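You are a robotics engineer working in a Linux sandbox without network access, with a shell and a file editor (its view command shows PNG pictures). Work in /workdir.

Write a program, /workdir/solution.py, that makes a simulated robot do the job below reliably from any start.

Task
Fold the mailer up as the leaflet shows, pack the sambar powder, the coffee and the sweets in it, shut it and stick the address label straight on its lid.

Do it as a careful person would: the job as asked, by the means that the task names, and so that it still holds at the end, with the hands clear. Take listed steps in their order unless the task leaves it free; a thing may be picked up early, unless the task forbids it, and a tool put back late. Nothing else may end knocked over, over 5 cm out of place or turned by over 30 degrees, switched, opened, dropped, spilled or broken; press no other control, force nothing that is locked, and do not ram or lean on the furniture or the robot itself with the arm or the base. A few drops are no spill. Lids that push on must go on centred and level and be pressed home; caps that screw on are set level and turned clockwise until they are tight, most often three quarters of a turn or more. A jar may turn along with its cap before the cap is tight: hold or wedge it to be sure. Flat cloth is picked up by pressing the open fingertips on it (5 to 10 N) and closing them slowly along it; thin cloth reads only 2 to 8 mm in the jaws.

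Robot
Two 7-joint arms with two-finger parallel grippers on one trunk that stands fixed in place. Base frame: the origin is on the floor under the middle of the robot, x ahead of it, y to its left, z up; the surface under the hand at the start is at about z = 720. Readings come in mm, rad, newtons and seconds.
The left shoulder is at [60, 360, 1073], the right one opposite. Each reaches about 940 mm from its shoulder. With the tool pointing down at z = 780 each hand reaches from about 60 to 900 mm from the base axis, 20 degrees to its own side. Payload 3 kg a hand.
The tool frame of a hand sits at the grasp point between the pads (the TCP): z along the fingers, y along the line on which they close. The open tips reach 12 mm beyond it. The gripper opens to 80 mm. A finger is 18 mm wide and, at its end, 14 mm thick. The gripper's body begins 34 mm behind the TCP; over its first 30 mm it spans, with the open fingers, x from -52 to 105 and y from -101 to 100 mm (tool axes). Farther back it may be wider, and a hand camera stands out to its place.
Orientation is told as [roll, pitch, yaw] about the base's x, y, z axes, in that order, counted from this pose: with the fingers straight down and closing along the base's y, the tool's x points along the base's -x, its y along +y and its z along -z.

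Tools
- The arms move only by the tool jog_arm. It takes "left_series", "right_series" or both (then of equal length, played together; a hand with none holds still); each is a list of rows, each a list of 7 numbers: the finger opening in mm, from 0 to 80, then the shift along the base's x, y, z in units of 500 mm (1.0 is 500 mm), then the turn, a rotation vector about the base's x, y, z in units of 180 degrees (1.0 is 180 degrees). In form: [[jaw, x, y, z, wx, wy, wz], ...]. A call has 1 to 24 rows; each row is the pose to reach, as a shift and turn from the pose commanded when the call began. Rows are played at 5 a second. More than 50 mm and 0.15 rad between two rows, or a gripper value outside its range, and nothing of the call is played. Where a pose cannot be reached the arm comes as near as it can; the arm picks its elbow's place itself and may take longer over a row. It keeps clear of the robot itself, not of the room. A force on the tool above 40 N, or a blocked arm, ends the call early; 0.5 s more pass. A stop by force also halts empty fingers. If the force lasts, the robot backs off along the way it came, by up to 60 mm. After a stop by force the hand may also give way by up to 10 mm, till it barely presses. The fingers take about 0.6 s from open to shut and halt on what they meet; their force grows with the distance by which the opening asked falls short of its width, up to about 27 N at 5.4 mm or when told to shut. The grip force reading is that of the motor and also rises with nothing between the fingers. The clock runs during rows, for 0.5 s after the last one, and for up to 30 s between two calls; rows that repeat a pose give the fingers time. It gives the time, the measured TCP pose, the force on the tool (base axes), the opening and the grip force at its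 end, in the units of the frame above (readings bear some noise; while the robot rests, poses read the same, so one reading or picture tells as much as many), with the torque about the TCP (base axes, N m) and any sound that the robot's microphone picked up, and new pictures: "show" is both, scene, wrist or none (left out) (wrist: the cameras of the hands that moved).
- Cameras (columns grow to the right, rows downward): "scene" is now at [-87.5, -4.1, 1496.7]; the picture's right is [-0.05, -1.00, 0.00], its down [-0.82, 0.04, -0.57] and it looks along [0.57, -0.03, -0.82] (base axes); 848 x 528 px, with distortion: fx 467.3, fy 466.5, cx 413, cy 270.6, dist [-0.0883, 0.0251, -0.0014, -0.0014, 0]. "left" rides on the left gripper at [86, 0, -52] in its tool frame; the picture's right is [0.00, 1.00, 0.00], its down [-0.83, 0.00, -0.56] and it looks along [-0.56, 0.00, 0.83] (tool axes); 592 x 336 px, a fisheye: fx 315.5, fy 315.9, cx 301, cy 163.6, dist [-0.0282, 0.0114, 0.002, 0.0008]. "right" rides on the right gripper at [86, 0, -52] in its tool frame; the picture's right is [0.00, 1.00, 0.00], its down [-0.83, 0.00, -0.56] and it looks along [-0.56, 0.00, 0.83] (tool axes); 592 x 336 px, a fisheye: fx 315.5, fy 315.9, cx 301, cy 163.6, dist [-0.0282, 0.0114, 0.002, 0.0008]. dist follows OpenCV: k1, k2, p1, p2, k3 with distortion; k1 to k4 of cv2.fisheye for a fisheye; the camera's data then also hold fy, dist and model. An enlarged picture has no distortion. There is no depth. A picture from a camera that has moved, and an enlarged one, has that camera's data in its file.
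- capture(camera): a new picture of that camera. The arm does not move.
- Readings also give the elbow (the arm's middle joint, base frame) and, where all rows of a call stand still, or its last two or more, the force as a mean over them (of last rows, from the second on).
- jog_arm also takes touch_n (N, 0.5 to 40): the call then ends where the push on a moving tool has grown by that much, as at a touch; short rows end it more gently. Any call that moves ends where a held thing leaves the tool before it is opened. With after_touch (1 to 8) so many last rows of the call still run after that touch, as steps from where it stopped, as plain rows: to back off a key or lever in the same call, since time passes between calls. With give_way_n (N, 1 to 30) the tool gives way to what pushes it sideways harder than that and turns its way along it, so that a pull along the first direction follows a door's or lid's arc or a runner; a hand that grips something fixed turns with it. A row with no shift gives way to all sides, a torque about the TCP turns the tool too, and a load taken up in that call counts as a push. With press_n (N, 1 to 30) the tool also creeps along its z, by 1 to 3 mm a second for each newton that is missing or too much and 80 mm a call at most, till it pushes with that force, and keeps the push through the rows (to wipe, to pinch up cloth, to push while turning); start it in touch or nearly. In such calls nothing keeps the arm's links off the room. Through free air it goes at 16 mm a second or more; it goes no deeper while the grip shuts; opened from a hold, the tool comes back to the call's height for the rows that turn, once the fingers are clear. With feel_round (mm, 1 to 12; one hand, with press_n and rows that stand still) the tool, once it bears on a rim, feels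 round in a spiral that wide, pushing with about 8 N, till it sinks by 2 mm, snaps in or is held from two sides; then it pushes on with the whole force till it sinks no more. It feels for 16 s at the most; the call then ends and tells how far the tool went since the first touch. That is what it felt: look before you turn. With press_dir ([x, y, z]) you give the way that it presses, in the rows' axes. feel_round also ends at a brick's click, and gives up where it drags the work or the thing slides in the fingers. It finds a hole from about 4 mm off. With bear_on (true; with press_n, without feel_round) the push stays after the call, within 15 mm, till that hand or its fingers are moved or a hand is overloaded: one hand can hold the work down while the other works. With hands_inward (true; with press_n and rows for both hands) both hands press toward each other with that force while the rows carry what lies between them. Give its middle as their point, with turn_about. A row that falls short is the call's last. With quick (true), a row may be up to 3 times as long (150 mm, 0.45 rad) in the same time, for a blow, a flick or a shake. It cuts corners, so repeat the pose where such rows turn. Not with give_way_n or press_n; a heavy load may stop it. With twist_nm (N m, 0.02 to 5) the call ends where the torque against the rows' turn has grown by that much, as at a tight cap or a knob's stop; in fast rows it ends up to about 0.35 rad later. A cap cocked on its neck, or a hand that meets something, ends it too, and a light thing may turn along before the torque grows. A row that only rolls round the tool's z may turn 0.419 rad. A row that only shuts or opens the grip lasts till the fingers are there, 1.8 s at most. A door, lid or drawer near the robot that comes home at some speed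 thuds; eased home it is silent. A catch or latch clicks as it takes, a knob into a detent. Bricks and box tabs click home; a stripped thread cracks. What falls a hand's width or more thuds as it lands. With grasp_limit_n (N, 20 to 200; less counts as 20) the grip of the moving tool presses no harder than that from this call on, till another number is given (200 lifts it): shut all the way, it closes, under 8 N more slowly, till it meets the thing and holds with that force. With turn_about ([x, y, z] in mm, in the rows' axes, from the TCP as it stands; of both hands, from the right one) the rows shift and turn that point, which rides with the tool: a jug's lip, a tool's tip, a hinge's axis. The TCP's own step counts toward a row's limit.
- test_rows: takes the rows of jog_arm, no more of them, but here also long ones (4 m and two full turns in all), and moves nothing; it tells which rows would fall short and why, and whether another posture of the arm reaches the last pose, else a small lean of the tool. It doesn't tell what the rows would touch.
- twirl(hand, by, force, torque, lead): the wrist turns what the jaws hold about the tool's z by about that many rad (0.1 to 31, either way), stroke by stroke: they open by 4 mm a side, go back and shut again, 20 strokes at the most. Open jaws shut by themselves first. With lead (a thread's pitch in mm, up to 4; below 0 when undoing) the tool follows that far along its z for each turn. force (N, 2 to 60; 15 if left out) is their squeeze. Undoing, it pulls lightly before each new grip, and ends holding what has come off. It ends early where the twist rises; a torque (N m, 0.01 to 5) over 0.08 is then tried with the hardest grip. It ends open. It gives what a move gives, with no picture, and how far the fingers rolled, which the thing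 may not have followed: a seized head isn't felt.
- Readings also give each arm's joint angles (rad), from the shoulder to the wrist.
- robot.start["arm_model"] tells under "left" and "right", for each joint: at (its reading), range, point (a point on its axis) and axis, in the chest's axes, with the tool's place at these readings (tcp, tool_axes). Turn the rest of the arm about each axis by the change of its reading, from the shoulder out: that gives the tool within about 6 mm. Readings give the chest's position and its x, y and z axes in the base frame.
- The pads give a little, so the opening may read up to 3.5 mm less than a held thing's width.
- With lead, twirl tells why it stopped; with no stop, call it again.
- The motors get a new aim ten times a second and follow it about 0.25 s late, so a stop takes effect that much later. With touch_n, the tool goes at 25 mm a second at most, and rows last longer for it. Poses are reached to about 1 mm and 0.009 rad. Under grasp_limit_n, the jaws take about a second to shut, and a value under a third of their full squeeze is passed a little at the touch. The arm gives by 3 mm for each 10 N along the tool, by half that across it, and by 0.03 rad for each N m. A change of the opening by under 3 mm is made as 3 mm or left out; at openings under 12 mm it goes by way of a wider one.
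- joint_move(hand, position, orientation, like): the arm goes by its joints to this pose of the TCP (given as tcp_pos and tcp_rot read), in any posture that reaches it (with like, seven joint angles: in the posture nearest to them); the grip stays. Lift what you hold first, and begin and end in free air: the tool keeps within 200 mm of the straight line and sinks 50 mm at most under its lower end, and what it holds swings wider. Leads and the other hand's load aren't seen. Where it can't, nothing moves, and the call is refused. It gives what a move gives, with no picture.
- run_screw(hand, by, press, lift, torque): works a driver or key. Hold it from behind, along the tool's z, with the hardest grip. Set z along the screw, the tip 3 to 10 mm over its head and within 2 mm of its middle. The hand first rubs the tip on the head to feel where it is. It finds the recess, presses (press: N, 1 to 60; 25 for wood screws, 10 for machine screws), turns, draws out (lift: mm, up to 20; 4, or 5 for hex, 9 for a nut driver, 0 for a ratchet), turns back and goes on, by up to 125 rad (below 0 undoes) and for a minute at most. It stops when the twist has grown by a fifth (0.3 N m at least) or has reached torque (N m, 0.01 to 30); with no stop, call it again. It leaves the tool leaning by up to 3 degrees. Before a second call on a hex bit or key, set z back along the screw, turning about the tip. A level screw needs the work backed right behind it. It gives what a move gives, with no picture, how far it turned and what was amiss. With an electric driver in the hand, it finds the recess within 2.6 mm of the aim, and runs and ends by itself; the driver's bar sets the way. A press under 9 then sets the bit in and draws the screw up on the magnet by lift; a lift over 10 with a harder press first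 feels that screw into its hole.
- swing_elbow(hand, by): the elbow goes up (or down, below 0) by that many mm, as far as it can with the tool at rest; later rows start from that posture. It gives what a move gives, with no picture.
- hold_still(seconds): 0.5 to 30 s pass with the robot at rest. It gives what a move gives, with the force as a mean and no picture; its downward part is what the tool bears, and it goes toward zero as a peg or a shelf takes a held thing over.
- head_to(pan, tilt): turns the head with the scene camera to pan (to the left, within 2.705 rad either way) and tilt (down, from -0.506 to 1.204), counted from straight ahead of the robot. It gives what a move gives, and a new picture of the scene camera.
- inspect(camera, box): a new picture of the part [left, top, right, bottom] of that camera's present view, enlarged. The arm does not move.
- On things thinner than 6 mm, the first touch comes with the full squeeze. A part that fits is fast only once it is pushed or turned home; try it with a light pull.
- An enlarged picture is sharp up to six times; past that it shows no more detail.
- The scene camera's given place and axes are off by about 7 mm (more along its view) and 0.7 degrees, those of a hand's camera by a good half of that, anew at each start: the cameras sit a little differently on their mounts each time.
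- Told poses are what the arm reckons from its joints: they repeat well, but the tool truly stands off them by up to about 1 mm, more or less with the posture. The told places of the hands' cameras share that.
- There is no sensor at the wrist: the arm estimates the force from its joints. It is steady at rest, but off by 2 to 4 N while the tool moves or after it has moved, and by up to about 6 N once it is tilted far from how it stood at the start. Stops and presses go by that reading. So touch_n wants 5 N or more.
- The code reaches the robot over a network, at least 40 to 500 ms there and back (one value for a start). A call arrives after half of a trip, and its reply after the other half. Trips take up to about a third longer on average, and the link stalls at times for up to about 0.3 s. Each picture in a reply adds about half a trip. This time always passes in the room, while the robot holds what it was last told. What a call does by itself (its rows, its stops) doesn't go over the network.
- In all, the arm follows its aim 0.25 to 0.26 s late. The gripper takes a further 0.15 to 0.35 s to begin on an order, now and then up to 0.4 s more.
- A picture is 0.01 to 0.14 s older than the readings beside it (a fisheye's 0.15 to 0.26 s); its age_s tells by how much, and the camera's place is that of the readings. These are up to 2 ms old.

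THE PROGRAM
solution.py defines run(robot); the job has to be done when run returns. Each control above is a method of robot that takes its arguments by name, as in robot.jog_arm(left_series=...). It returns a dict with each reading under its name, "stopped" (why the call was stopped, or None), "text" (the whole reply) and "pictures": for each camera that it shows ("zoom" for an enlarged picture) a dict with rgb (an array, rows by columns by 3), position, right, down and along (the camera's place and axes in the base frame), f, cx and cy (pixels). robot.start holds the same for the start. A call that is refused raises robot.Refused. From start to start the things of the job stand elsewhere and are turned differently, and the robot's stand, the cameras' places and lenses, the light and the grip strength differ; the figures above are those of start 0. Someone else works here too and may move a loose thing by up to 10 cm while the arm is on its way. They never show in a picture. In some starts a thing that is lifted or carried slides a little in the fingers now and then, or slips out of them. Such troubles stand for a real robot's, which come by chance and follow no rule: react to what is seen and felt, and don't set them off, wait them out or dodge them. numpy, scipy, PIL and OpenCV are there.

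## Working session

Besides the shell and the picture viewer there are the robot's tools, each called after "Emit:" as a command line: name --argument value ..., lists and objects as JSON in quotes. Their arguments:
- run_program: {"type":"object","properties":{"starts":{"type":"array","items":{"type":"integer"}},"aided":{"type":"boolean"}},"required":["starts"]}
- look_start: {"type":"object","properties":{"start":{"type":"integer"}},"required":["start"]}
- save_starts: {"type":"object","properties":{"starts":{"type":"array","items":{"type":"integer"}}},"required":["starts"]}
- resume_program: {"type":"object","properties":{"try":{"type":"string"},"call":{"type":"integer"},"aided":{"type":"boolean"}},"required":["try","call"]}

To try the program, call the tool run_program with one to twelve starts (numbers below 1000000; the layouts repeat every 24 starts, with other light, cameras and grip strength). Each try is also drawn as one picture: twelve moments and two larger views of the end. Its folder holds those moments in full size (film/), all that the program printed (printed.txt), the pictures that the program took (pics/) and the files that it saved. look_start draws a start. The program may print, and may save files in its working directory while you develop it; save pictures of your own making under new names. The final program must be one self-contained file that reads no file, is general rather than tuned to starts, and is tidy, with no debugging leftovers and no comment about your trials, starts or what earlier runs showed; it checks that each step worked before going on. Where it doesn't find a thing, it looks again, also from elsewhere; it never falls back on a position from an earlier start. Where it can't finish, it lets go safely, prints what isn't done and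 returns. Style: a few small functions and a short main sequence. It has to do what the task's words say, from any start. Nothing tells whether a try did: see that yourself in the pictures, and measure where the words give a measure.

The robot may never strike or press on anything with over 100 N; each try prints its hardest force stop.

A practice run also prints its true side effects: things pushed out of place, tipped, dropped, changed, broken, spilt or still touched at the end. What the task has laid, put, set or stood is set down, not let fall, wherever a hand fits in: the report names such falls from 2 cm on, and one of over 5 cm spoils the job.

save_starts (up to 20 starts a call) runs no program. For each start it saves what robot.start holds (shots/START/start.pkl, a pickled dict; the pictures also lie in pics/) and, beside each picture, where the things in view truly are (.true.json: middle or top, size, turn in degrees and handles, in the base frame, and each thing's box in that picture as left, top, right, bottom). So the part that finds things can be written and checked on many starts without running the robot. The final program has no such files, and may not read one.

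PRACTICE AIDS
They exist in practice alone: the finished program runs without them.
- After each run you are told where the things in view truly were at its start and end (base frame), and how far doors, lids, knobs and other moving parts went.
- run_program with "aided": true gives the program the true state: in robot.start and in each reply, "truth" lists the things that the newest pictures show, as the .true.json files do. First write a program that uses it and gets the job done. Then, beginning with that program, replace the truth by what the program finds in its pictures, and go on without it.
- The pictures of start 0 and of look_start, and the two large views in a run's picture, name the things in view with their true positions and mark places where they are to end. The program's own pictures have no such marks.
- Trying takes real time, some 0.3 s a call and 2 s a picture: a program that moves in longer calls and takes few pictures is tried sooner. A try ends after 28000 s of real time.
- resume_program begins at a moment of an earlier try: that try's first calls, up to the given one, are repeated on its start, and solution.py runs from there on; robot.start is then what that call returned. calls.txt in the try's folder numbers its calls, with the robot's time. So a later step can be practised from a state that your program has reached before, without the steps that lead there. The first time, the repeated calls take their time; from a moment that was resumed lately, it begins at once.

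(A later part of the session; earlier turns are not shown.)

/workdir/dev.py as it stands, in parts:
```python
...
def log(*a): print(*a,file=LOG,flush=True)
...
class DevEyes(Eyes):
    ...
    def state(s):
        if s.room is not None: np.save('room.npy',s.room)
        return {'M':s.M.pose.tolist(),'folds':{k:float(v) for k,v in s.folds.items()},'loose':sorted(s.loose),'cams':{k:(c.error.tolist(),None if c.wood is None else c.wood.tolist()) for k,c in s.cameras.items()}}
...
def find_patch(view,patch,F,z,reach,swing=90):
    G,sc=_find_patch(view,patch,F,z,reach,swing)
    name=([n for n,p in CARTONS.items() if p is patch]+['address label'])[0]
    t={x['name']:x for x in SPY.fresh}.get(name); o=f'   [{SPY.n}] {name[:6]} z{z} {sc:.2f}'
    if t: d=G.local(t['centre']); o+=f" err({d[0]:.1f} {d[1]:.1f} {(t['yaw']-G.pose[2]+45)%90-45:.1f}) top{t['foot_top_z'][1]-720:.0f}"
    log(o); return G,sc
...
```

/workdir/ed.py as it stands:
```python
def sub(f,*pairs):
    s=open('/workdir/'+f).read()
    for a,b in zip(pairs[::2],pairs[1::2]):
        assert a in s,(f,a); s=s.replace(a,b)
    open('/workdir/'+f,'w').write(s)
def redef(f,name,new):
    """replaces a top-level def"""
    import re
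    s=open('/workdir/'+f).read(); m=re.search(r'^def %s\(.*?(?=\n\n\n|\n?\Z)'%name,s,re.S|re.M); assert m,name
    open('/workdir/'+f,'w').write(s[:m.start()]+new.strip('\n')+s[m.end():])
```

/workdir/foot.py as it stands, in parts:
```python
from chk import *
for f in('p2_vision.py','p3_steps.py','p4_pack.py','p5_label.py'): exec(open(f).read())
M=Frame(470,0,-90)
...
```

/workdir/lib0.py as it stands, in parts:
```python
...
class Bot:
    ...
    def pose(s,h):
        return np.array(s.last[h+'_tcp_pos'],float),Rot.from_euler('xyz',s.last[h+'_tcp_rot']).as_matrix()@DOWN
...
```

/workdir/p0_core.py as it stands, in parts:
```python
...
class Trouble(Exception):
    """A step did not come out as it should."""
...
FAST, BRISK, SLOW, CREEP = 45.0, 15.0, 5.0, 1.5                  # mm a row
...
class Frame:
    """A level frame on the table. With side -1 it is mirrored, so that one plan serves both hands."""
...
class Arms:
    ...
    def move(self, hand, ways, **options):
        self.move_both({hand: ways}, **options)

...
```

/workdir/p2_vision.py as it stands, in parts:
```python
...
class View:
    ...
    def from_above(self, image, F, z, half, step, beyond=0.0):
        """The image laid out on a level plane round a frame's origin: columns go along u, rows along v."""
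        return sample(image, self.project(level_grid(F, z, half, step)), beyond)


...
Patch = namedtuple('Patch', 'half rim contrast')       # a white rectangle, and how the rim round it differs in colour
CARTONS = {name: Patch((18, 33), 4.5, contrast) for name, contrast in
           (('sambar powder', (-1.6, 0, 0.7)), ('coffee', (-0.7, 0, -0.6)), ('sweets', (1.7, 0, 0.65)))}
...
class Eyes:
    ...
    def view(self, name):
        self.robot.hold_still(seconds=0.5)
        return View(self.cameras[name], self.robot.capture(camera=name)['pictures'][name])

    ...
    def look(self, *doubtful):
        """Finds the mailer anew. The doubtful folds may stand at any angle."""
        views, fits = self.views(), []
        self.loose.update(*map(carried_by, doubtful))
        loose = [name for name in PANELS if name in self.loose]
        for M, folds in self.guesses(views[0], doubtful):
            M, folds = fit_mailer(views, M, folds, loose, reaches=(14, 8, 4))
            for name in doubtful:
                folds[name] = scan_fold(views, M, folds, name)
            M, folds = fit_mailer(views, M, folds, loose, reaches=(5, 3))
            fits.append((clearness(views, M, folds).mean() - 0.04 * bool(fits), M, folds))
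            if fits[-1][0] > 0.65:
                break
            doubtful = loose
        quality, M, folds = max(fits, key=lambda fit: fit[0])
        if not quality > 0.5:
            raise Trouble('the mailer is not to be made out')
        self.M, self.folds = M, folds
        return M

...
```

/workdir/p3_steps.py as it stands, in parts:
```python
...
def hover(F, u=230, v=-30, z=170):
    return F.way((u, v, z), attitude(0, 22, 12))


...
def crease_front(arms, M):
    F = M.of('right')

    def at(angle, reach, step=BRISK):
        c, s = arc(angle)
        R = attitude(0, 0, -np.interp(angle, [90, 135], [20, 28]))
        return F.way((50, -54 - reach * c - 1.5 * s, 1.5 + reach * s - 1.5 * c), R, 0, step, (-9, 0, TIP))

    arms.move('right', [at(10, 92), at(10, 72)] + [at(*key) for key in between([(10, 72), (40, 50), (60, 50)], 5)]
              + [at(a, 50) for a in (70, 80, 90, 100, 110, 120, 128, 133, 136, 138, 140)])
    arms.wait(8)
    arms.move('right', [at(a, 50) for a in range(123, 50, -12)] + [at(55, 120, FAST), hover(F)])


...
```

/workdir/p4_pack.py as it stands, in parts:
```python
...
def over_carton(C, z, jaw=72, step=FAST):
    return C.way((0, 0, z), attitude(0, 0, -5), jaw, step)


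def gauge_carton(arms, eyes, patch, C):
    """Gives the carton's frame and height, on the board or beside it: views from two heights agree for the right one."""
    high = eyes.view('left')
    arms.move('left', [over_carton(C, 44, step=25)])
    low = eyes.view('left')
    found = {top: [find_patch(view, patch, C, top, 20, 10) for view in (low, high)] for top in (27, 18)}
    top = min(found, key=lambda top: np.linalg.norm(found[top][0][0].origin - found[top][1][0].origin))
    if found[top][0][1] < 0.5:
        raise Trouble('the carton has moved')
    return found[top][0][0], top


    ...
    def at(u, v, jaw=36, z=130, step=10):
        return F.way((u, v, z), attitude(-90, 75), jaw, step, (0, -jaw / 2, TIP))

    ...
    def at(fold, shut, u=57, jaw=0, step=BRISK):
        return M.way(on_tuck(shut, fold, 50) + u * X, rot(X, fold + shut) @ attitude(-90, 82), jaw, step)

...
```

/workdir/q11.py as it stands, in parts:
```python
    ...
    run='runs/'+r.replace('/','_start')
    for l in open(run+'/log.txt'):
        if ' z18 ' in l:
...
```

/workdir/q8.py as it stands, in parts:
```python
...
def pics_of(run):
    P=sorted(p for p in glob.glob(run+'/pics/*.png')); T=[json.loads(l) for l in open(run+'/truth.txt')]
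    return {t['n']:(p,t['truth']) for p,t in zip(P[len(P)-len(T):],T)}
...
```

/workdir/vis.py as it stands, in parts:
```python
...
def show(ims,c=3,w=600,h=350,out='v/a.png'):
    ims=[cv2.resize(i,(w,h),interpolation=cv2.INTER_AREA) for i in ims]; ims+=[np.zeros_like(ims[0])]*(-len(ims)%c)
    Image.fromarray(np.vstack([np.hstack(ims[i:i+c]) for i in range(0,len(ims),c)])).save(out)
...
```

View /workdir/runs/084_start25/film.png

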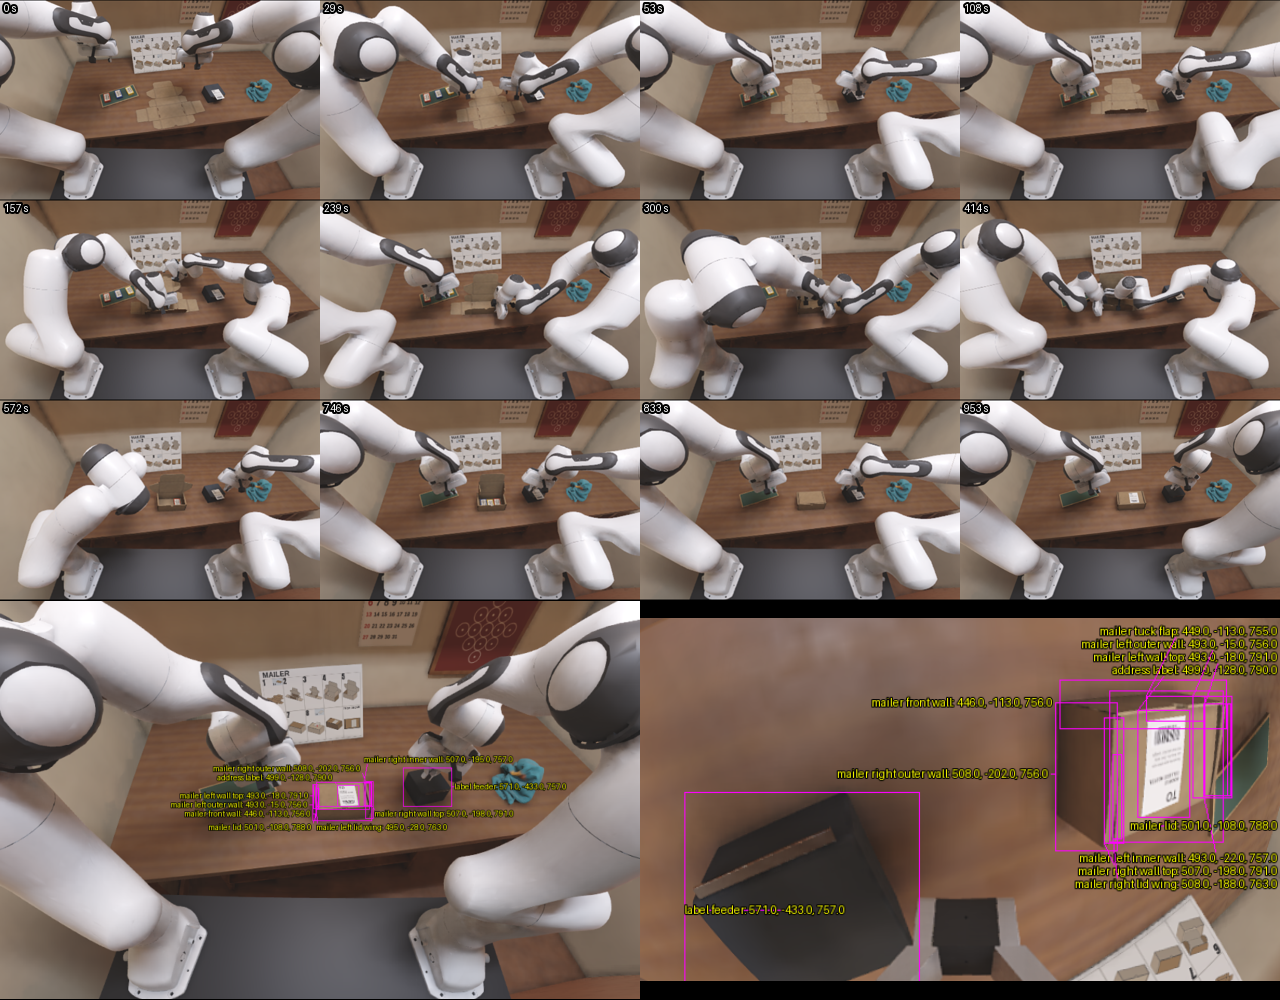

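```bash
cd /workdir && cat st.py | head -20; python3 st.py 084/25 368 381 left; sed -n '370,380p' runs/084_start25/calls.txt | cut -c1-200; ./lg 084_start31 | sed -n '/## 8/,/## 9/p' | cut -c1-150; python3 st.py 084/31 355 364 left
```

```text
"""st.py run/start from to hand: commanded tip pose, joints per call"""
from vis import *
import sys
run='runs/'+sys.argv[1].replace('/','_start'); a,b=int(sys.argv[2]),int(sys.argv[3])
for s in map(json.loads,open(run+'/states.txt')):
    if a<=s['n']<=b:
        M=Frame(*s['extra']['M']); o=str(s['n'])
        for h in sys.argv[4:]:
            p,R,j=s[h]; R=np.array(R); F=M.of(h)
            o+=f" {F.local(np.array(p)+TIP*R[:,2]).round(0)} z{(F.axes.T@R[:,2]).round(2)} j{j:.0f} q{np.round(s['q'][h],2)}"
        print(o)
368 [293. 131.  44.] z[ 0.04  0.08 -1.  ] j72 q[ 1.43  1.13 -1.1   2.06  1.34  0.89  0.05]
369 [293. 131.  44.] z[ 0.04  0.08 -1.  ] j72 q[ 1.43  1.13 -1.1   2.06  1.34  0.89  0.05]
370 [296. 137.   9.] z[ 0.04  0.08 -1.  ] j72 q[ 1.36  1.18 -1.03  2.01  1.38  0.85  0.03]
371 [296. 137.   9.] z[ 0.04  0.08 -1.  ] j0 q[ 1.36  1.17 -1.03  2.01  1.38  0.85  0.03]
372 [296. 137.  46.] z[ 0.04  0.08 -1.  ] j0 q[ 1.41  1.12 -1.1   2.04  1.32  0.9   0.04]
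373 [220. -30.  98.] z[ 0.    0.09 -1.  ] j0 q[ 2.    0.85 -1.26  2.46  1.28  0.77 -0.17]
374 [-0.  1. 95.] z[ 0.    0.09 -1.  ] j0 q[ 1.82  1.09 -1.12  1.84  1.13  0.97  0.28]
375 [-0.  1. 29.] z[ 0.    0.09 -1.  ] j0 q[ 1.75  1.18 -1.01  1.79  1.22  0.89  0.26]
376 [-0.  1. 29.] z[ 0.    0.09 -1.  ] j48 q[ 1.75  1.18 -1.01  1.79  1.22  0.89  0.26]
377 [  0.  -5. 120.] z[ 0.    0.09 -1.  ] j48 q[ 1.86  1.04 -1.16  1.86  1.09  0.99  0.3 ]
378 [  0.  -5. 120.] z[ 0.    0.09 -1.  ] j48 q[ 1.86  1.04 -1.16  1.86  1.09  0.99  0.3 ]
379 [  0.  -5. 120.] z[ 0.    0.09 -1.  ] j48 q[ 1.86  1.04 -1.16  1.86  1.09  0.99  0.3 ]
380 [230. -30. 170.] z[-0.37 -0.19 -0.91] j0 q[ 1.91  0.53 -1.49  2.47  1.19  1.08 -0.32]
381 [230. -30. 170.] z[-0.37 -0.19 -0.91] j0 q[ 1.91  0.53 -1.49  2.46  1.19  1.08 -0.31]
370 621.9 s jog_arm
371 624.3 s jog_arm
372 625.9 s jog_arm
373 628.9 s jog_arm
374 631.7 s jog_arm
375 634.1 s jog_arm
376 635.6 s jog_arm
377 638.0 s jog_arm
378 639.1 s hold_still
379 639.3 s capture
380 641.7 s jog_arm
## 8 pack the sweets @336
[345]  t=580 Q0.84 M(490 40 -93)
   [349] sweets z27 0.70 err(-0.1 2.4 0.5) top27
   [352] sweets z27 0.89 err(-0.1 -0.1 0.0) top27
   [357] sweets z27 0.85 err(-0.1 -0.1 -0.5) top27
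   [357] sweets z27 0.89 err(-0.1 -0.1 0.0) top27
   [357] sweets z18 0.73 err(-1.1 -7.6 0.5) top27
   [357] sweets z18 0.86 err(-0.1 -6.1 0.0) top27
  [360] STOP stopped in row 4 (left hand): the held thing left the tool; the commanded pose is now the measured one
  [361] >> Could not pack the sweets: the carton is not in the jaws
[374]  t=614 Q0.84 M(490 40 -93)
   [378] sweets z27 0.69 err(0.4 3.3 -0.5) top27
   [381] sweets z27 0.90 err(0.4 -0.2 -0.5) top27
   [386] sweets z27 0.83 err(0.4 -0.2 -0.5) top27
   [386] sweets z27 0.90 err(0.4 -0.2 -0.5) top27
   [386] sweets z18 0.74 err(-0.5 -7.7 0.0) top27
   [386] sweets z18 0.87 err(0.4 -6.2 -0.5) top27
   [396] sweets z21 0.52 err(0.7 -0.4 0.2) top21
## 9 fold the right wing @397
355 [ 262. -164.   44.] z[-0.06  0.06 -1.  ] j72 q[ 1.73  0.57 -1.13  2.88  1.74  0.53 -1.89]
356 [ 262. -164.   44.] z[-0.06  0.06 -1.  ] j72 q[ 1.73  0.57 -1.13  2.88  1.74  0.53 -1.89]
357 [ 262. -164.   44.] z[-0.06  0.06 -1.  ] j72 q[ 1.73  0.57 -1.13  2.88  1.74  0.53 -1.89]
358 [ 262. -164.   18.] z[-0.06  0.06 -1.  ] j72 q[ 1.63  0.68 -1.    2.83  1.88  0.59 -1.96]
359 [ 262. -164.   18.] z[-0.06  0.06 -1.  ] j0 q[ 1.63  0.68 -1.    2.83  1.87  0.59 -1.96]
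360 [ 262. -164.   46.] z[-0.06  0.06 -1.  ] j0 q[ 1.73  0.55 -1.14  2.88  1.72  0.51 -1.87]
361 [ 262. -164.   46.] z[-0.06  0.06 -1.  ] j0 q[ 1.73  0.55 -1.14  2.88  1.72  0.51 -1.87]
362 [ 262. -164.   46.] z[-0.06  0.06 -1.  ] j0 q[ 1.73  0.55 -1.14  2.88  1.72  0.51 -1.87]
363 [ 262. -164.   46.] z[-0.06  0.06 -1.  ] j0 q[ 1.73  0.55 -1.14  2.88  1.72  0.51 -1.87]
364 [ 266. -169.  116.] z[-0.06  0.06 -1.  ] j0 q[ 2.36  0.56 -1.83  3.03  1.3   0.6  -1.54]
```

```bash
cd /workdir && ./lg 084_start28 | sed -n '1,/## 6/p' | cut -c1-130; python3 st.py 084/28 67 72 right
```

```text
== 084_start28
## 0 find the blank @2
## 1 make room round it @28
[33]  t=32 Q0.96 M(425 -131 -53)
[42]  t=55 Q0.93 M(464 -82 -84)
## 2 fold the front wall @42
[51] f t=64 Q0.93 M(464 -82 -84)
[57] ?f t=74 Q0.88 M(465 -82 -84)
[66] ?f t=94 Q0.73 M(469 -81 -83) f=26
  [70] || right SHORT: row 11 (row 11: the arm would meet the robot's body; short by 38.0 mm and 0.105 rad)
  [70] >> Could not fold the front wall: out of reach, approached as far as the arm can: row 11 (row 11: the arm would meet the ro
[86] f t=147 Q0.94 M(470 -81 -82) f=79
  [91] || right SHORT: row 11 (row 11: the arm would meet the robot's body; short by 37.0 mm and 0.105 rad)
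  [91] >> Could not fold the front wall: out of reach, approached as far as the arm can: row 11 (row 11: the arm would meet the ro
[107] f t=206 Q0.95 M(474 -81 -81)
[118] ?f t=242 Q0.95 M(476 -81 -80)
## 3 fold the back wall @118
[128] b t=255 Q0.93 M(476 -82 -80)
[135] ? t=268 Q0.87 M(475 -83 -81) f=90
[155] ?b t=316 Q0.88 M(469 -80 -81) f=79 b=58
[165] ?b t=352 Q0.87 M(468 -81 -81) b=86
## 4 fold the left side @165
[174] LO,LBE,LFE t=361 Q0.87 M(468 -81 -81)
[181] ? t=374 Q0.80 M(468 -82 -81) f=90 b=81 RBE=-9
[189] ? t=383 Q0.79 M(460 -100 -81)
  [193] || left SHORT: row 8 (row 8: joint 6 at its end (1 is at the shoulder); short by 7.0 mm and 0.105 rad)
  [194] || left SHORT: row 2 (row 2: joint 6 at its end (1 is at the shoulder); short by 4.0 mm and 0.07 rad)
[203] ?LBE t=412 Q0.75 M(460 -100 -81) b=71 LBE=82
[211] ?LFE t=430 Q0.72 M(460 -100 -81) LFE=89
[222] ?LO t=454 Q0.74 M(461 -100 -81) LO=45 LI=11/1
[231] ?b t=474 Q0.80 M(461 -100 -81) b=84 LI=14/1
  [236] || heard: click, click
[242]  t=504 Q0.82 M(461 -100 -81) b=90 LO=90 LT=90 LI=90
## 5 fold the right side @244
[255] RO,RBE,RFE t=526 Q0.86 M(461 -101 -81)
[262] ? t=539 Q0.81 M(459 -102 -81) LW=-11/1
[270] ? t=550 Q0.81 M(491 19 -93) LW=-7/1
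[281] ?RBE t=575 Q0.79 M(492 19 -93) RBE=92
[289] ?RFE t=594 Q0.78 M(492 20 -93) RFE=84
[300] ?RO t=617 Q0.74 M(492 20 -93) RO=45
  [305] || heard: click, click
[311]  t=646 Q0.76 M(492 19 -93) RO=90 RT=90 RI=90
[319] ? t=656 Q0.80 M(489 -80 -87) LW=-7/1
## 6 pack the sambar powder @321
67 [ 50. -38.  42.] z[-0.    0.43 -0.9 ] j0 q[-1.02  1.32  1.22  2.63 -2.24  1.19  1.66]
68 [ 50. -25.  31.] z[-0.    0.47 -0.88] j0 q[-1.    1.33  1.18  2.61 -2.35  1.17  1.71]
69 [ 50. -25.  31.] z[-0.    0.47 -0.88] j0 q[-1.    1.33  1.18  2.61 -2.35  1.17  1.71]
70 [  79. -116.  108.] z[-0.07  0.25 -0.97] j0 q[-1.13  0.31  1.38  2.82 -1.61  0.26  1.67]
71 [  84. -134.  175.] z[-0.07  0.25 -0.97] j0 q[ 1.   -0.42 -0.67  3.02 -0.94  0.31  1.1 ]
72 [230. -30. 280.] z[-0.37 -0.19 -0.91] j0 q[ 1.35 -0.77 -1.3   2.42 -0.35  1.19  0.29]
```

```bash
cd /workdir && cat vis.py q8.py q12.py; ls runs/084_start25/pics | sed -n '1,6p'; ls runs/084_start25
```

```text
import glob,json,time
from tools import load
from PIL import Image
for f in sorted(glob.glob('/workdir/p[0-8]_*.py')): exec(open(f).read())
def outlines(M, folds):
    poses = panel_poses(folds)
    return [M.world(np.insert(np.array(panel[3], float), 2, 1.5, 1) @ poses[name][0].T + poses[name][1]) for name, panel in PANELS.items()]
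def cams(): return {'scene':Camera((7,0.7)),'left':Camera((4,0.4)),'right':Camera((4,0.4))}
def view(C,p): return View(C[p.split('_')[-1][:-4].replace('zoom','scene')],load(p))
def draw(v,M,folds,e=None,s=1.0):
    im=cv2.resize(v.picture['rgb'],None,fx=s,fy=s,interpolation=cv2.INTER_CUBIC)
    for o in outlines(M,folds): cv2.polylines(im,[np.int32(np.clip((v.project(o)+.5)*s-.5,-5000,5000)*16)],True,(0,255,255),1,cv2.LINE_AA,4)
    if e is not None:
        for p in e.pixels[e.clearness>0.3]: cv2.circle(im,tuple(np.int32(((p+.5)*s-.5)*16)),20,(255,0,255),-1,cv2.LINE_AA,4)
    return im
def show(ims,c=3,w=600,h=350,out='v/a.png'):
    ims=[cv2.resize(i,(w,h),interpolation=cv2.INTER_AREA) for i in ims]; ims+=[np.zeros_like(ims[0])]*(-len(ims)%c)
    Image.fromarray(np.vstack([np.hstack(ims[i:i+c]) for i in range(0,len(ims),c)])).save(out)
np.set_printoptions(precision=2,suppress=True,linewidth=200)
def pname(n):
    n=n.replace('mailer ','')
    return {'front wall':'front','back wall':'back','tuck flap':'tuck'}.get(n,n.replace('lid wing','wing').replace('wall top','top').replace('side wall','outer').replace(' wall',''))
def groups(run):
    """pictures taken in a row, with their truth"""
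    P=[p for p in sorted(glob.glob(run+'/pics/*.png'))]; T=[json.loads(l) for l in open(run+'/truth.txt')]
    P=P[len(P)-len(T):]; G=[]; last=-9
    for p,t in zip(P,T):
        if t['n']>last+2 or G[-1][0][-1].endswith('zoom.png'): G.append(([],{}))
        last=t['n']; G[-1][0].append(p); G[-1][1].update({x['name']:x for x in t['truth']})
    return G
def tfolds(T): return {pname(n):t['now'] for n,t in T.items() if 'now' in t}
def tframe(T,n='mailer'): return Frame(*T[n]['centre'][:2],T[n]['yaw'])
def state(run):
    x=[json.loads(l) for l in open(run+'/states.txt')][-1]['extra']; C=cams()
    for k,(e,w) in x['cams'].items(): C[k].error=np.array(e); C[k].wood=np.float32(w)
    return C,x
def alltruth(run): return {x['name']:x for l in open(run+'/truth.txt') for x in json.loads(l)['truth']}
"""replays a look offline: q8.py run/start call doubtful..."""
from vis import *
import sys
def pics_of(run):
    P=sorted(p for p in glob.glob(run+'/pics/*.png')); T=[json.loads(l) for l in open(run+'/truth.txt')]
    return {t['n']:(p,t['truth']) for p,t in zip(P[len(P)-len(T):],T)}
def eyes_at(run,n):
    run='runs/'+run.replace('/','_start'); x=[s for s in map(json.loads,open(run+'/states.txt')) if s['n']<=n-1][-1]['extra']; PP=pics_of(run)
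    e=Eyes.__new__(Eyes); e.cameras=cams()
    for k,(er,w) in x['cams'].items(): e.cameras[k].error=np.array(er); e.cameras[k].wood=np.float32(w)
    e.M=Frame(*x['M']); e.folds=x['folds']; e.loose=set(x['loose']); e.PP=PP
    e.V=[view(e.cameras,PP[k][0]) for k in (n,n-3,n-1) if k in PP]; e.views=lambda:e.V
    e.T={t['name']:t for k in (n,n-3,n-1) if k in PP for t in PP[k][1]}
    return e
if __name__=='__main__':
    e=eyes_at(sys.argv[1],int(sys.argv[2])); t=time.time()
    try: e.look(*sys.argv[3:])
    except Trouble as x: print(x)
    print(clearness(e.V,e.M,e.folds).mean(),e.M.pose,{k:round(v) for k,v in e.folds.items() if abs(v)>3},time.time()-t)
    show([draw(v,e.M,e.folds) for v in e.V],3,500,300)
from q8 import *
e=eyes_at(sys.argv[1],int(sys.argv[2]))
M,folds=fit_mailer(e.V,e.M,e.folds,[n for n in PANELS if n in e.loose],reaches=(14,8,4,3))
print(M.pose,{k:round(v) for k,v in folds.items() if k in e.loose})
ims=[]
for v in e.V:
    E=edges_seen(v,M,panel_poses(folds),2); print(len(E.clearness),E.clearness.mean()); im=v.picture['rgb'].copy()
    for p,c in zip(E.pixels,E.clearness): cv2.circle(im,tuple(np.int32(p)),2,(int(255*(1-c)),int(255*c),0),-1)
    ims.append(im)
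show(ims,3,560,330)
000_left.json
000_left.png
000_right.json
000_right.png
000_scene.json
000_scene.png
calls.txt
film
film.png
log.txt
pics
printed.txt
room.npy
solution.py
states.txt
truth.txt
```

```bash
cd /workdir && export OMP_NUM_THREADS=1; cat > q13.py <<'E'
from q8 import *
import re
cases=[]
for r in ('084/25','084/28','084/30','084/31'):
    run='runs/'+r.replace('/','_start'); C,_=state(run); PP=pics_of(run)
    for n,nm in sorted({(int(a),b) for a,b in re.findall(r'\[(\d+)\] (\w+) z18',open(run+'/log.txt').read())}):
        name=[k for k in CARTONS if k.startswith(nm)][0]; t=[x for x in PP[n][1] if x['name']==name][0]
        F=Frame(*t['centre'][:2],t['yaw']+90); 
        cases.append((r,name,view(C,PP[n][0]),view(C,PP[n-3][0]),t))
if __name__=='__main__':
    ims=[]
    for r,name,low,high,t in cases[:6]:
        F=find_patch(high,CARTONS[name],Frame(*t['centre'][:2],0),27,20)[0]
        F=Frame(*t['centre'][:2],F.pose[2])
        for v in (low,high):
            im=v.from_above(v.picture['rgb'],F,27,(30,50),0.25).copy()
            for hu,hv in((18,33),(22,38)): cv2.rectangle(im,(120-4*hu,200-4*hv),(120+4*hu,200+4*hv),(0,255,255),1)
            ims.append(im)
    show(ims,6,240,400)
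E
python3 q13.py; cp v/a.png v/b.png; python3 q12.py 084/31 442
```

```text
[489.34  41.72 -92.33] {'lid': -1, 'tuck': 0, 'right wing': 91, 'left wing': 1}
223 0.7111488224952927
25 0.16405101363623456
243 0.4433040945030237
```

View /workdir/v/b.png

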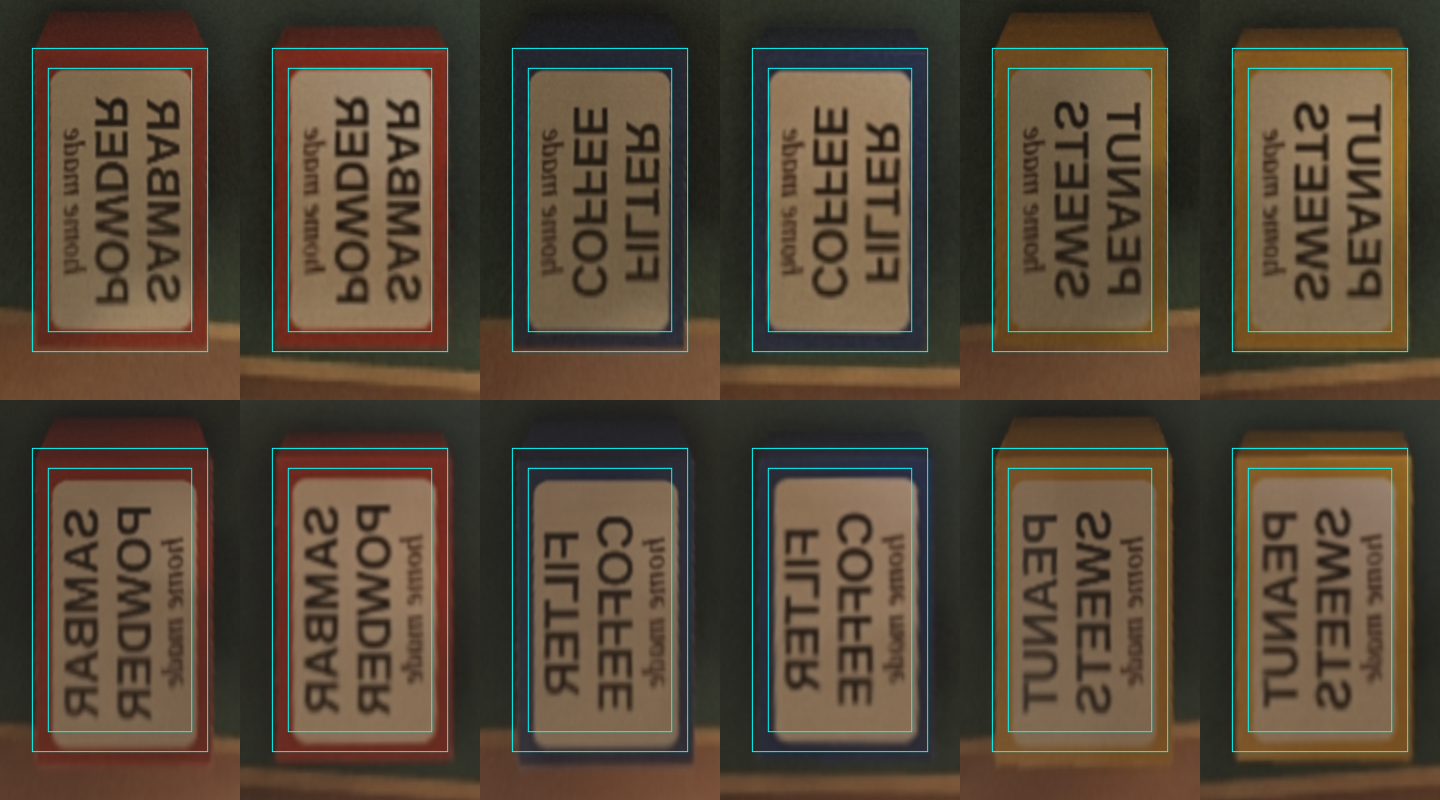

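View /workdir/v/a.png

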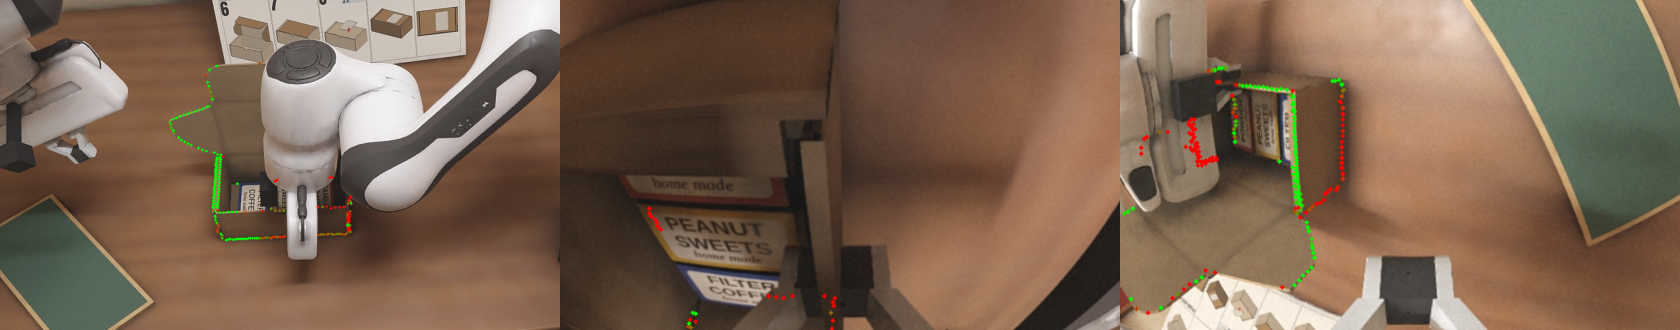

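```bash
cd /workdir && export OMP_NUM_THREADS=1; cat > q14.py <<'E'
from q13 import *
for r,name,low,high,t in cases:
    P=CARTONS[name]._replace(rim=3)
    F=find_patch(high,CARTONS[name],Frame(*t['centre'][:2],0),27,20)[0]
    print(r,name[:4],np.array([[find_patch(v,P,F,z,20,10)[1] for z in (36,27,18)] for v in (low,high)]).ravel())
E
python3 q14.py
```

```text
084/25 samb [0.12 0.95 0.68 0.61 0.97 0.85]
084/25 coff [0.17 0.94 0.67 0.57 0.95 0.85]
084/25 swee [0.24 0.93 0.69 0.63 0.96 0.84]
084/28 samb [0.33 0.95 0.64 0.75 0.96 0.78]
084/28 coff [0.29 0.95 0.62 0.7  0.96 0.8 ]
084/28 swee [0.27 0.94 0.5  0.71 0.94 0.78]
084/30 samb [0.11 0.95 0.69 0.66 0.97 0.85]
084/30 coff [0.2  0.93 0.7  0.61 0.95 0.83]
084/30 swee [0.36 0.94 0.72 0.72 0.97 0.84]
084/31 samb [0.14 0.95 0.66 0.66 0.98 0.83]
084/31 coff [0.28 0.91 0.67 0.62 0.94 0.81]
084/31 swee [0.43 0.94 0.67 0.69 0.95 0.82]
084/31 swee [0.37 0.96 0.68 0.72 0.97 0.83]
```

```bash
cd /workdir && export OMP_NUM_THREADS=1; python3 - <<'E'
from ed import *
s=open('p4_pack.py').read()
import re
m=re.search(r'def gauge_carton\(.*?\n\n\n',s,re.S)
redef('p4_pack.py','gauge_carton','''def gauge_carton(arms, eyes, patch, C):
    """Looks at the carton from just above it. Gives its frame and its height, on the board or beside it."""
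    arms.move('left', [over_carton(C, 50, step=25)])
    view = eyes.view('left')
    C, score, top = max(((*find_patch(view, patch, C, top, 20, 10), top) for top in (18, 23, 27)), key=lambda found: found[1])
    if score < 0.6:
        raise Trouble('the carton has moved')
    return C, top''')
sub('p2_vision.py','Patch((18, 33), 4.5,','Patch((18, 33), 3,','quality > 0.5','quality > 0.45')
sub('p3_steps.py',"[at(55, 120, FAST), hover(F)]","[at(66, 95, FAST), hover(F)]")
E
cat k7.py; cat chk.py | head -60; ./lg 083_start27 | sed -n '/## 13/,$p' | cut -c1-170; python3 st.py 083/27 498 520 right
```

```text
from kin import *
print(AM['right']['range'].T)
def sols(h,w,n=150):
    S=[]; rg=AM[h]['range']
    for i in range(n):
        q,e,P=ik(h,w.p,w.R,rng.uniform(*rg.T),150)
        p,R,_,_=fk(h,q)
        if e<1 and np.abs(R-w.R).max()<0.02 and q[1]>0 and not any(np.abs(q-s[0]).max()<0.45 for s in S): S.append((q,P))
    return sorted(S,key=lambda s:s[1][3][1])
if __name__=='__main__':
    A=within_reach(Frame(338,-176,-120)); w=label_grip(A,52,-32,66,60)
    for q,P in sols('right',w):
        B,r=body('right',q,60,1); print(q,P[3].round(),P[5].round(),round((B[17:,2]-r[17:]).min()-720))
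"""offline clearance + arm checks"""
exec(open('/workdir/p0_core.py').read()); exec(open('/workdir/p1_model.py').read())
import pickle
_S={}
for n,(par,pt,ax,ol) in PANELS.items():
    ol=np.array(ol,float); P=[]
    for a,b in zip(ol,np.roll(ol,-1,0)): P+=list(np.linspace(a,b,int(np.linalg.norm(b-a)/1.5)+2))
    lo,hi=ol.min(0),ol.max(0)
    P+=[(u,v) for u in np.arange(lo[0],hi[0],3) for v in np.arange(lo[1],hi[1],3) if cv2.pointPolygonTest(ol.astype(np.float32),(float(u),float(v)),False)>0]
    _S[n]=np.c_[np.array(P),np.full(len(P),1.5)]
def sbox(q,lo,hi):
    d=np.maximum(np.array(lo)-q,q-np.array(hi)); return np.linalg.norm(np.maximum(d,0),axis=1)+np.minimum(d.max(1),0)
BOX={'palm':[((-21,-101,-60),(21,101,-34)),((-31,-101,-100),(31,101,-60))],'block':[((-52,-16,-82),(-28,16,-45))],'cam':[((75,-16,-85),(108,16,-50)),((25,-7,-85),(75,7,-58))]}
def sdf(q,j):
    o={k:np.min([sbox(q,*b) for b in B],0) for k,B in BOX.items()}
    for nm,s in(('fout',-1),('fin',1)):
        y=s*q[:,1]-j/2; d=np.c_[np.abs(q[:,0])-9,np.maximum(-y,(y-13.5-0.31*(12.4-q[:,2]))*0.955),np.maximum(q[:,2]-12.4,-34-q[:,2])]
        o[nm]=np.linalg.norm(np.maximum(d,0),axis=1)+np.minimum(d.max(1),0)
    d=np.c_[np.hypot(q[:,0],q[:,1])-np.where(q[:,2]<-150,55,44),np.maximum(q[:,2]+100,-290-q[:,2])]
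    o['wrist']=np.linalg.norm(np.maximum(d,0),axis=1)+np.minimum(d.max(1),0)
    return o
def hand_pts(j):
    P=[(x,y,z) for B in BOX.values() for lo,hi in B for x in(lo[0],hi[0]) for y in(lo[1],hi[1]) for z in(lo[2],hi[2])]
    return np.array(P,float)
F0=Frame(0,0,0)
def clear(w,folds,T=None,lim=10,F=F0,label=''):
    """w: world waypoint in frame F; T: extra (R,t) on the mailer"""
    po=panel_poses(folds); out=[]
    for n in PANELS:
        R,t=po[n]; P=_S[n]@R.T+t
        if T: P=P@T[0].T+T[1]
        q=(F.world(P)-w.p)@w.R
        for k,d in sdf(q,w.jaw).items():
            if d.min()-1.5<lim: out.append((d.min()-1.5,k,n))
    H=F.local(hand_pts(w.jaw)@w.R.T+w.p); low=H[H[:,2]<80]
    print(label,f'zmin {H[:,2].min():.0f} umax(z<80) {low[:,0].max() if len(low) else 0:.0f} |',', '.join(f'{k}-{n.replace("right ","R").replace("left ","L")} {d:.0f}' for d,k,n in sorted(out)))
AM=pickle.load(open('/workdir/shots/5/start.pkl','rb'))['arm_model']
def fk(hand,q):
    m=AM[hand]; R=np.eye(3); t=np.zeros(3); A=[];P=[]
    for i in range(7):
        a=R@np.array(m['axis'][i]); p=R@np.array(m['point'][i])+t; A.append(a); P.append(p)
        Q=Rotation.from_rotvec(a*(q[i]-m['at'][i])).as_matrix(); R=Q@R; t=Q@(t-p)+p
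    tcp=R@np.array(m['tcp'])+t; A=np.array(A); P=np.array(P)
    return tcp+[0,0,1073],R@np.array(m['tool_axes']).T,np.vstack([np.cross(A,tcp-P).T/300,A.T]),P+[0,0,1073]
def ik(hand,w,q,n=30):
    rg=np.array(AM[hand]['range']); q=np.array(q,float)
    for i in range(n):
        p,R,J,_=fk(hand,q); e=np.r_[(w.p-p)/300,Rotation.from_matrix(w.R@R.T).as_rotvec()]
        if np.linalg.norm(e)<1e-3: break
        q=np.clip(q+J.T@np.linalg.solve(J@J.T+0.002*np.eye(6),e*min(1,0.2/np.linalg.norm(e))),rg[:,0],rg[:,1])
    return q,np.linalg.norm(e)*300
def kids(name):
    out=[name]
    for n,v in PANELS.items():
        if v[0] in out: out.append(n)
    return out
def settle(w,folds,name,hi,lo,T=None):
    for a in np.arange(hi,lo,-0.5):
        f=dict(folds); f[name]=a; po=panel_poses(f)
        P=np.vstack([_S[n]@po[n][0].T+po[n][1] for n in kids(name)])
## 13 peel the label off @488
[498]  t=857 Q0.82 M(502 48 -97) RW=81/94
   [501] addres z75 0.95 err(-0.6 0.4 0.0) top76
   [504] addres z75 0.95 err(0.9 -0.6 -0.5) top76
  [505] STOP stopped in row 5 (right hand): the force on the tool passed its limit at 52 N (the readings are from after the
  [506] STOP stopped in row 8 (right hand): the force on the tool passed its limit at 54 N (the readings are from after the
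  [506] >> Could not peel the label off: stopped in row 8 (right hand): the force on the tool passed its limit at 54 N (the readings are from after the stop); the command
  [508] || right SHORT: row 1 (row 1: joint 4 at its end (1 is at the shoulder); short by 39.0 mm and 0.0 rad)
  [509] || right SHORT: row 3 (row 3: joint 4 at its end (1 is at the shoulder); short by 5.0 mm and 0.0 rad)
  [514] || right SHORT: row 1 (row 1: joint 4 at its end (1 is at the shoulder); short by 16.0 mm and 0.105 rad)
  [515] || right SHORT: row 3 (row 3: joint 4 at its end (1 is at the shoulder); short by 3.0 mm and 0.017 rad)
  [515] >> Could not peel the label off: out of reach, approached as far as the arm can: row 3 (row 3: joint 4 at its end (1 is at the shoulder); short by 3.0 mm and 0.01
  [517] || right SHORT: row 2 (row 2: the arm would meet the robot's body; short by 12.0 mm and 0.0 rad)
  [518] || right SHORT: row 1 (row 1: the arm would meet the robot's body; short by 3.0 mm and 0.0 rad)
GAVE UP
498 [230. -30. 170.] z[-0.37 -0.19 -0.91] j0 q[ 0.07 -0.02  0.26  2.59  0.7   0.71 -0.09]
499 [435. -30. 260.] z[ 0.04 -0.34 -0.94] j80 q[-0.15 -0.24  0.1   2.51  0.01  1.22 -0.06]
500 [435. -30. 260.] z[ 0.04 -0.34 -0.94] j80 q[-0.15 -0.24  0.1   2.51  0.01  1.22 -0.06]
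501 [435. -30. 260.] z[ 0.04 -0.34 -0.94] j80 q[-0.15 -0.24  0.1   2.51  0.01  1.22 -0.06]
502 [ 307. -105.  145.] z[-0.93  0.29 -0.24] j60 q[ 0.01  0.09 -0.26  2.98  1.73  1.34 -0.74]
503 [ 307. -105.  145.] z[-0.93  0.29 -0.24] j60 q[ 0.01  0.09 -0.26  2.98  1.73  1.34 -0.74]
504 [ 307. -105.  145.] z[-0.93  0.29 -0.24] j60 q[ 0.01  0.09 -0.26  2.98  1.73  1.34 -0.74]
505 [ 286. -146.  108.] z[-0.93  0.29 -0.24] j60 q[-0.51  0.28  0.28  3.    1.8   1.28 -0.95]
506 [ 282. -149.  100.] z[-0.93  0.27 -0.24] j60 q[-0.5   0.33  0.28  2.97  1.78  1.27 -0.96]
507 [ 348. -168.  117.] z[-0.93  0.27 -0.24] j60 q[-0.64  0.22  0.1   3.02  1.46  1.3  -0.89]
508 [ 347. -168.  121.] z[-0.93  0.27 -0.24] j60 q[-0.64  0.19  0.1   3.03  1.45  1.3  -0.87]
509 [ 348. -166.  125.] z[-0.93  0.27 -0.24] j60 q[ 0.56  0.33 -0.99  3.04  1.57  1.61 -0.87]
510 [ 348. -166.  125.] z[-0.93  0.27 -0.24] j60 q[ 0.56  0.33 -0.99  3.04  1.57  1.61 -0.87]
511 [ 348. -166.  125.] z[-0.93  0.27 -0.24] j60 q[ 0.56  0.33 -0.99  3.04  1.57  1.61 -0.87]
512 [ 348. -166.  125.] z[-0.93  0.27 -0.24] j60 q[ 0.56  0.33 -0.99  3.04  1.57  1.61 -0.87]
513 [ 348. -166.  125.] z[-0.93  0.27 -0.24] j60 q[ 0.56  0.33 -0.99  3.04  1.57  1.61 -0.87]
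514 [ 346. -163.  125.] z[-0.93  0.26 -0.25] j54 q[ 0.56  0.3  -0.98  3.03  1.57  1.56 -0.86]
515 [ 343. -157.  125.] z[-0.93  0.25 -0.28] j52 q[ 0.54  0.22 -0.93  3.03  1.57  1.46 -0.85]
516 [ 408. -175.  144.] z[-0.93  0.25 -0.28] j52 q[ 0.53  0.13 -1.28  3.02  1.2   1.44 -0.79]
517 [ 408. -175.  205.] z[-0.93  0.25 -0.28] j52 q[ 1.07  1.37 -1.61  3.03  1.48  2.67 -0.85]
518 [ 408. -175.  205.] z[-0.93  0.25 -0.28] j52 q[ 1.06  1.37 -1.61  3.03  1.48  2.67 -0.85]
519 [ 408. -175.  205.] z[-0.93  0.25 -0.28] j52 q[ 1.06  1.37 -1.61  3.03  1.48  2.67 -0.85]
520 [ 408. -175.  205.] z[-0.93  0.25 -0.28] j52 q[ 1.06  1.37 -1.61  3.03  1.48  2.67 -0.85]
```

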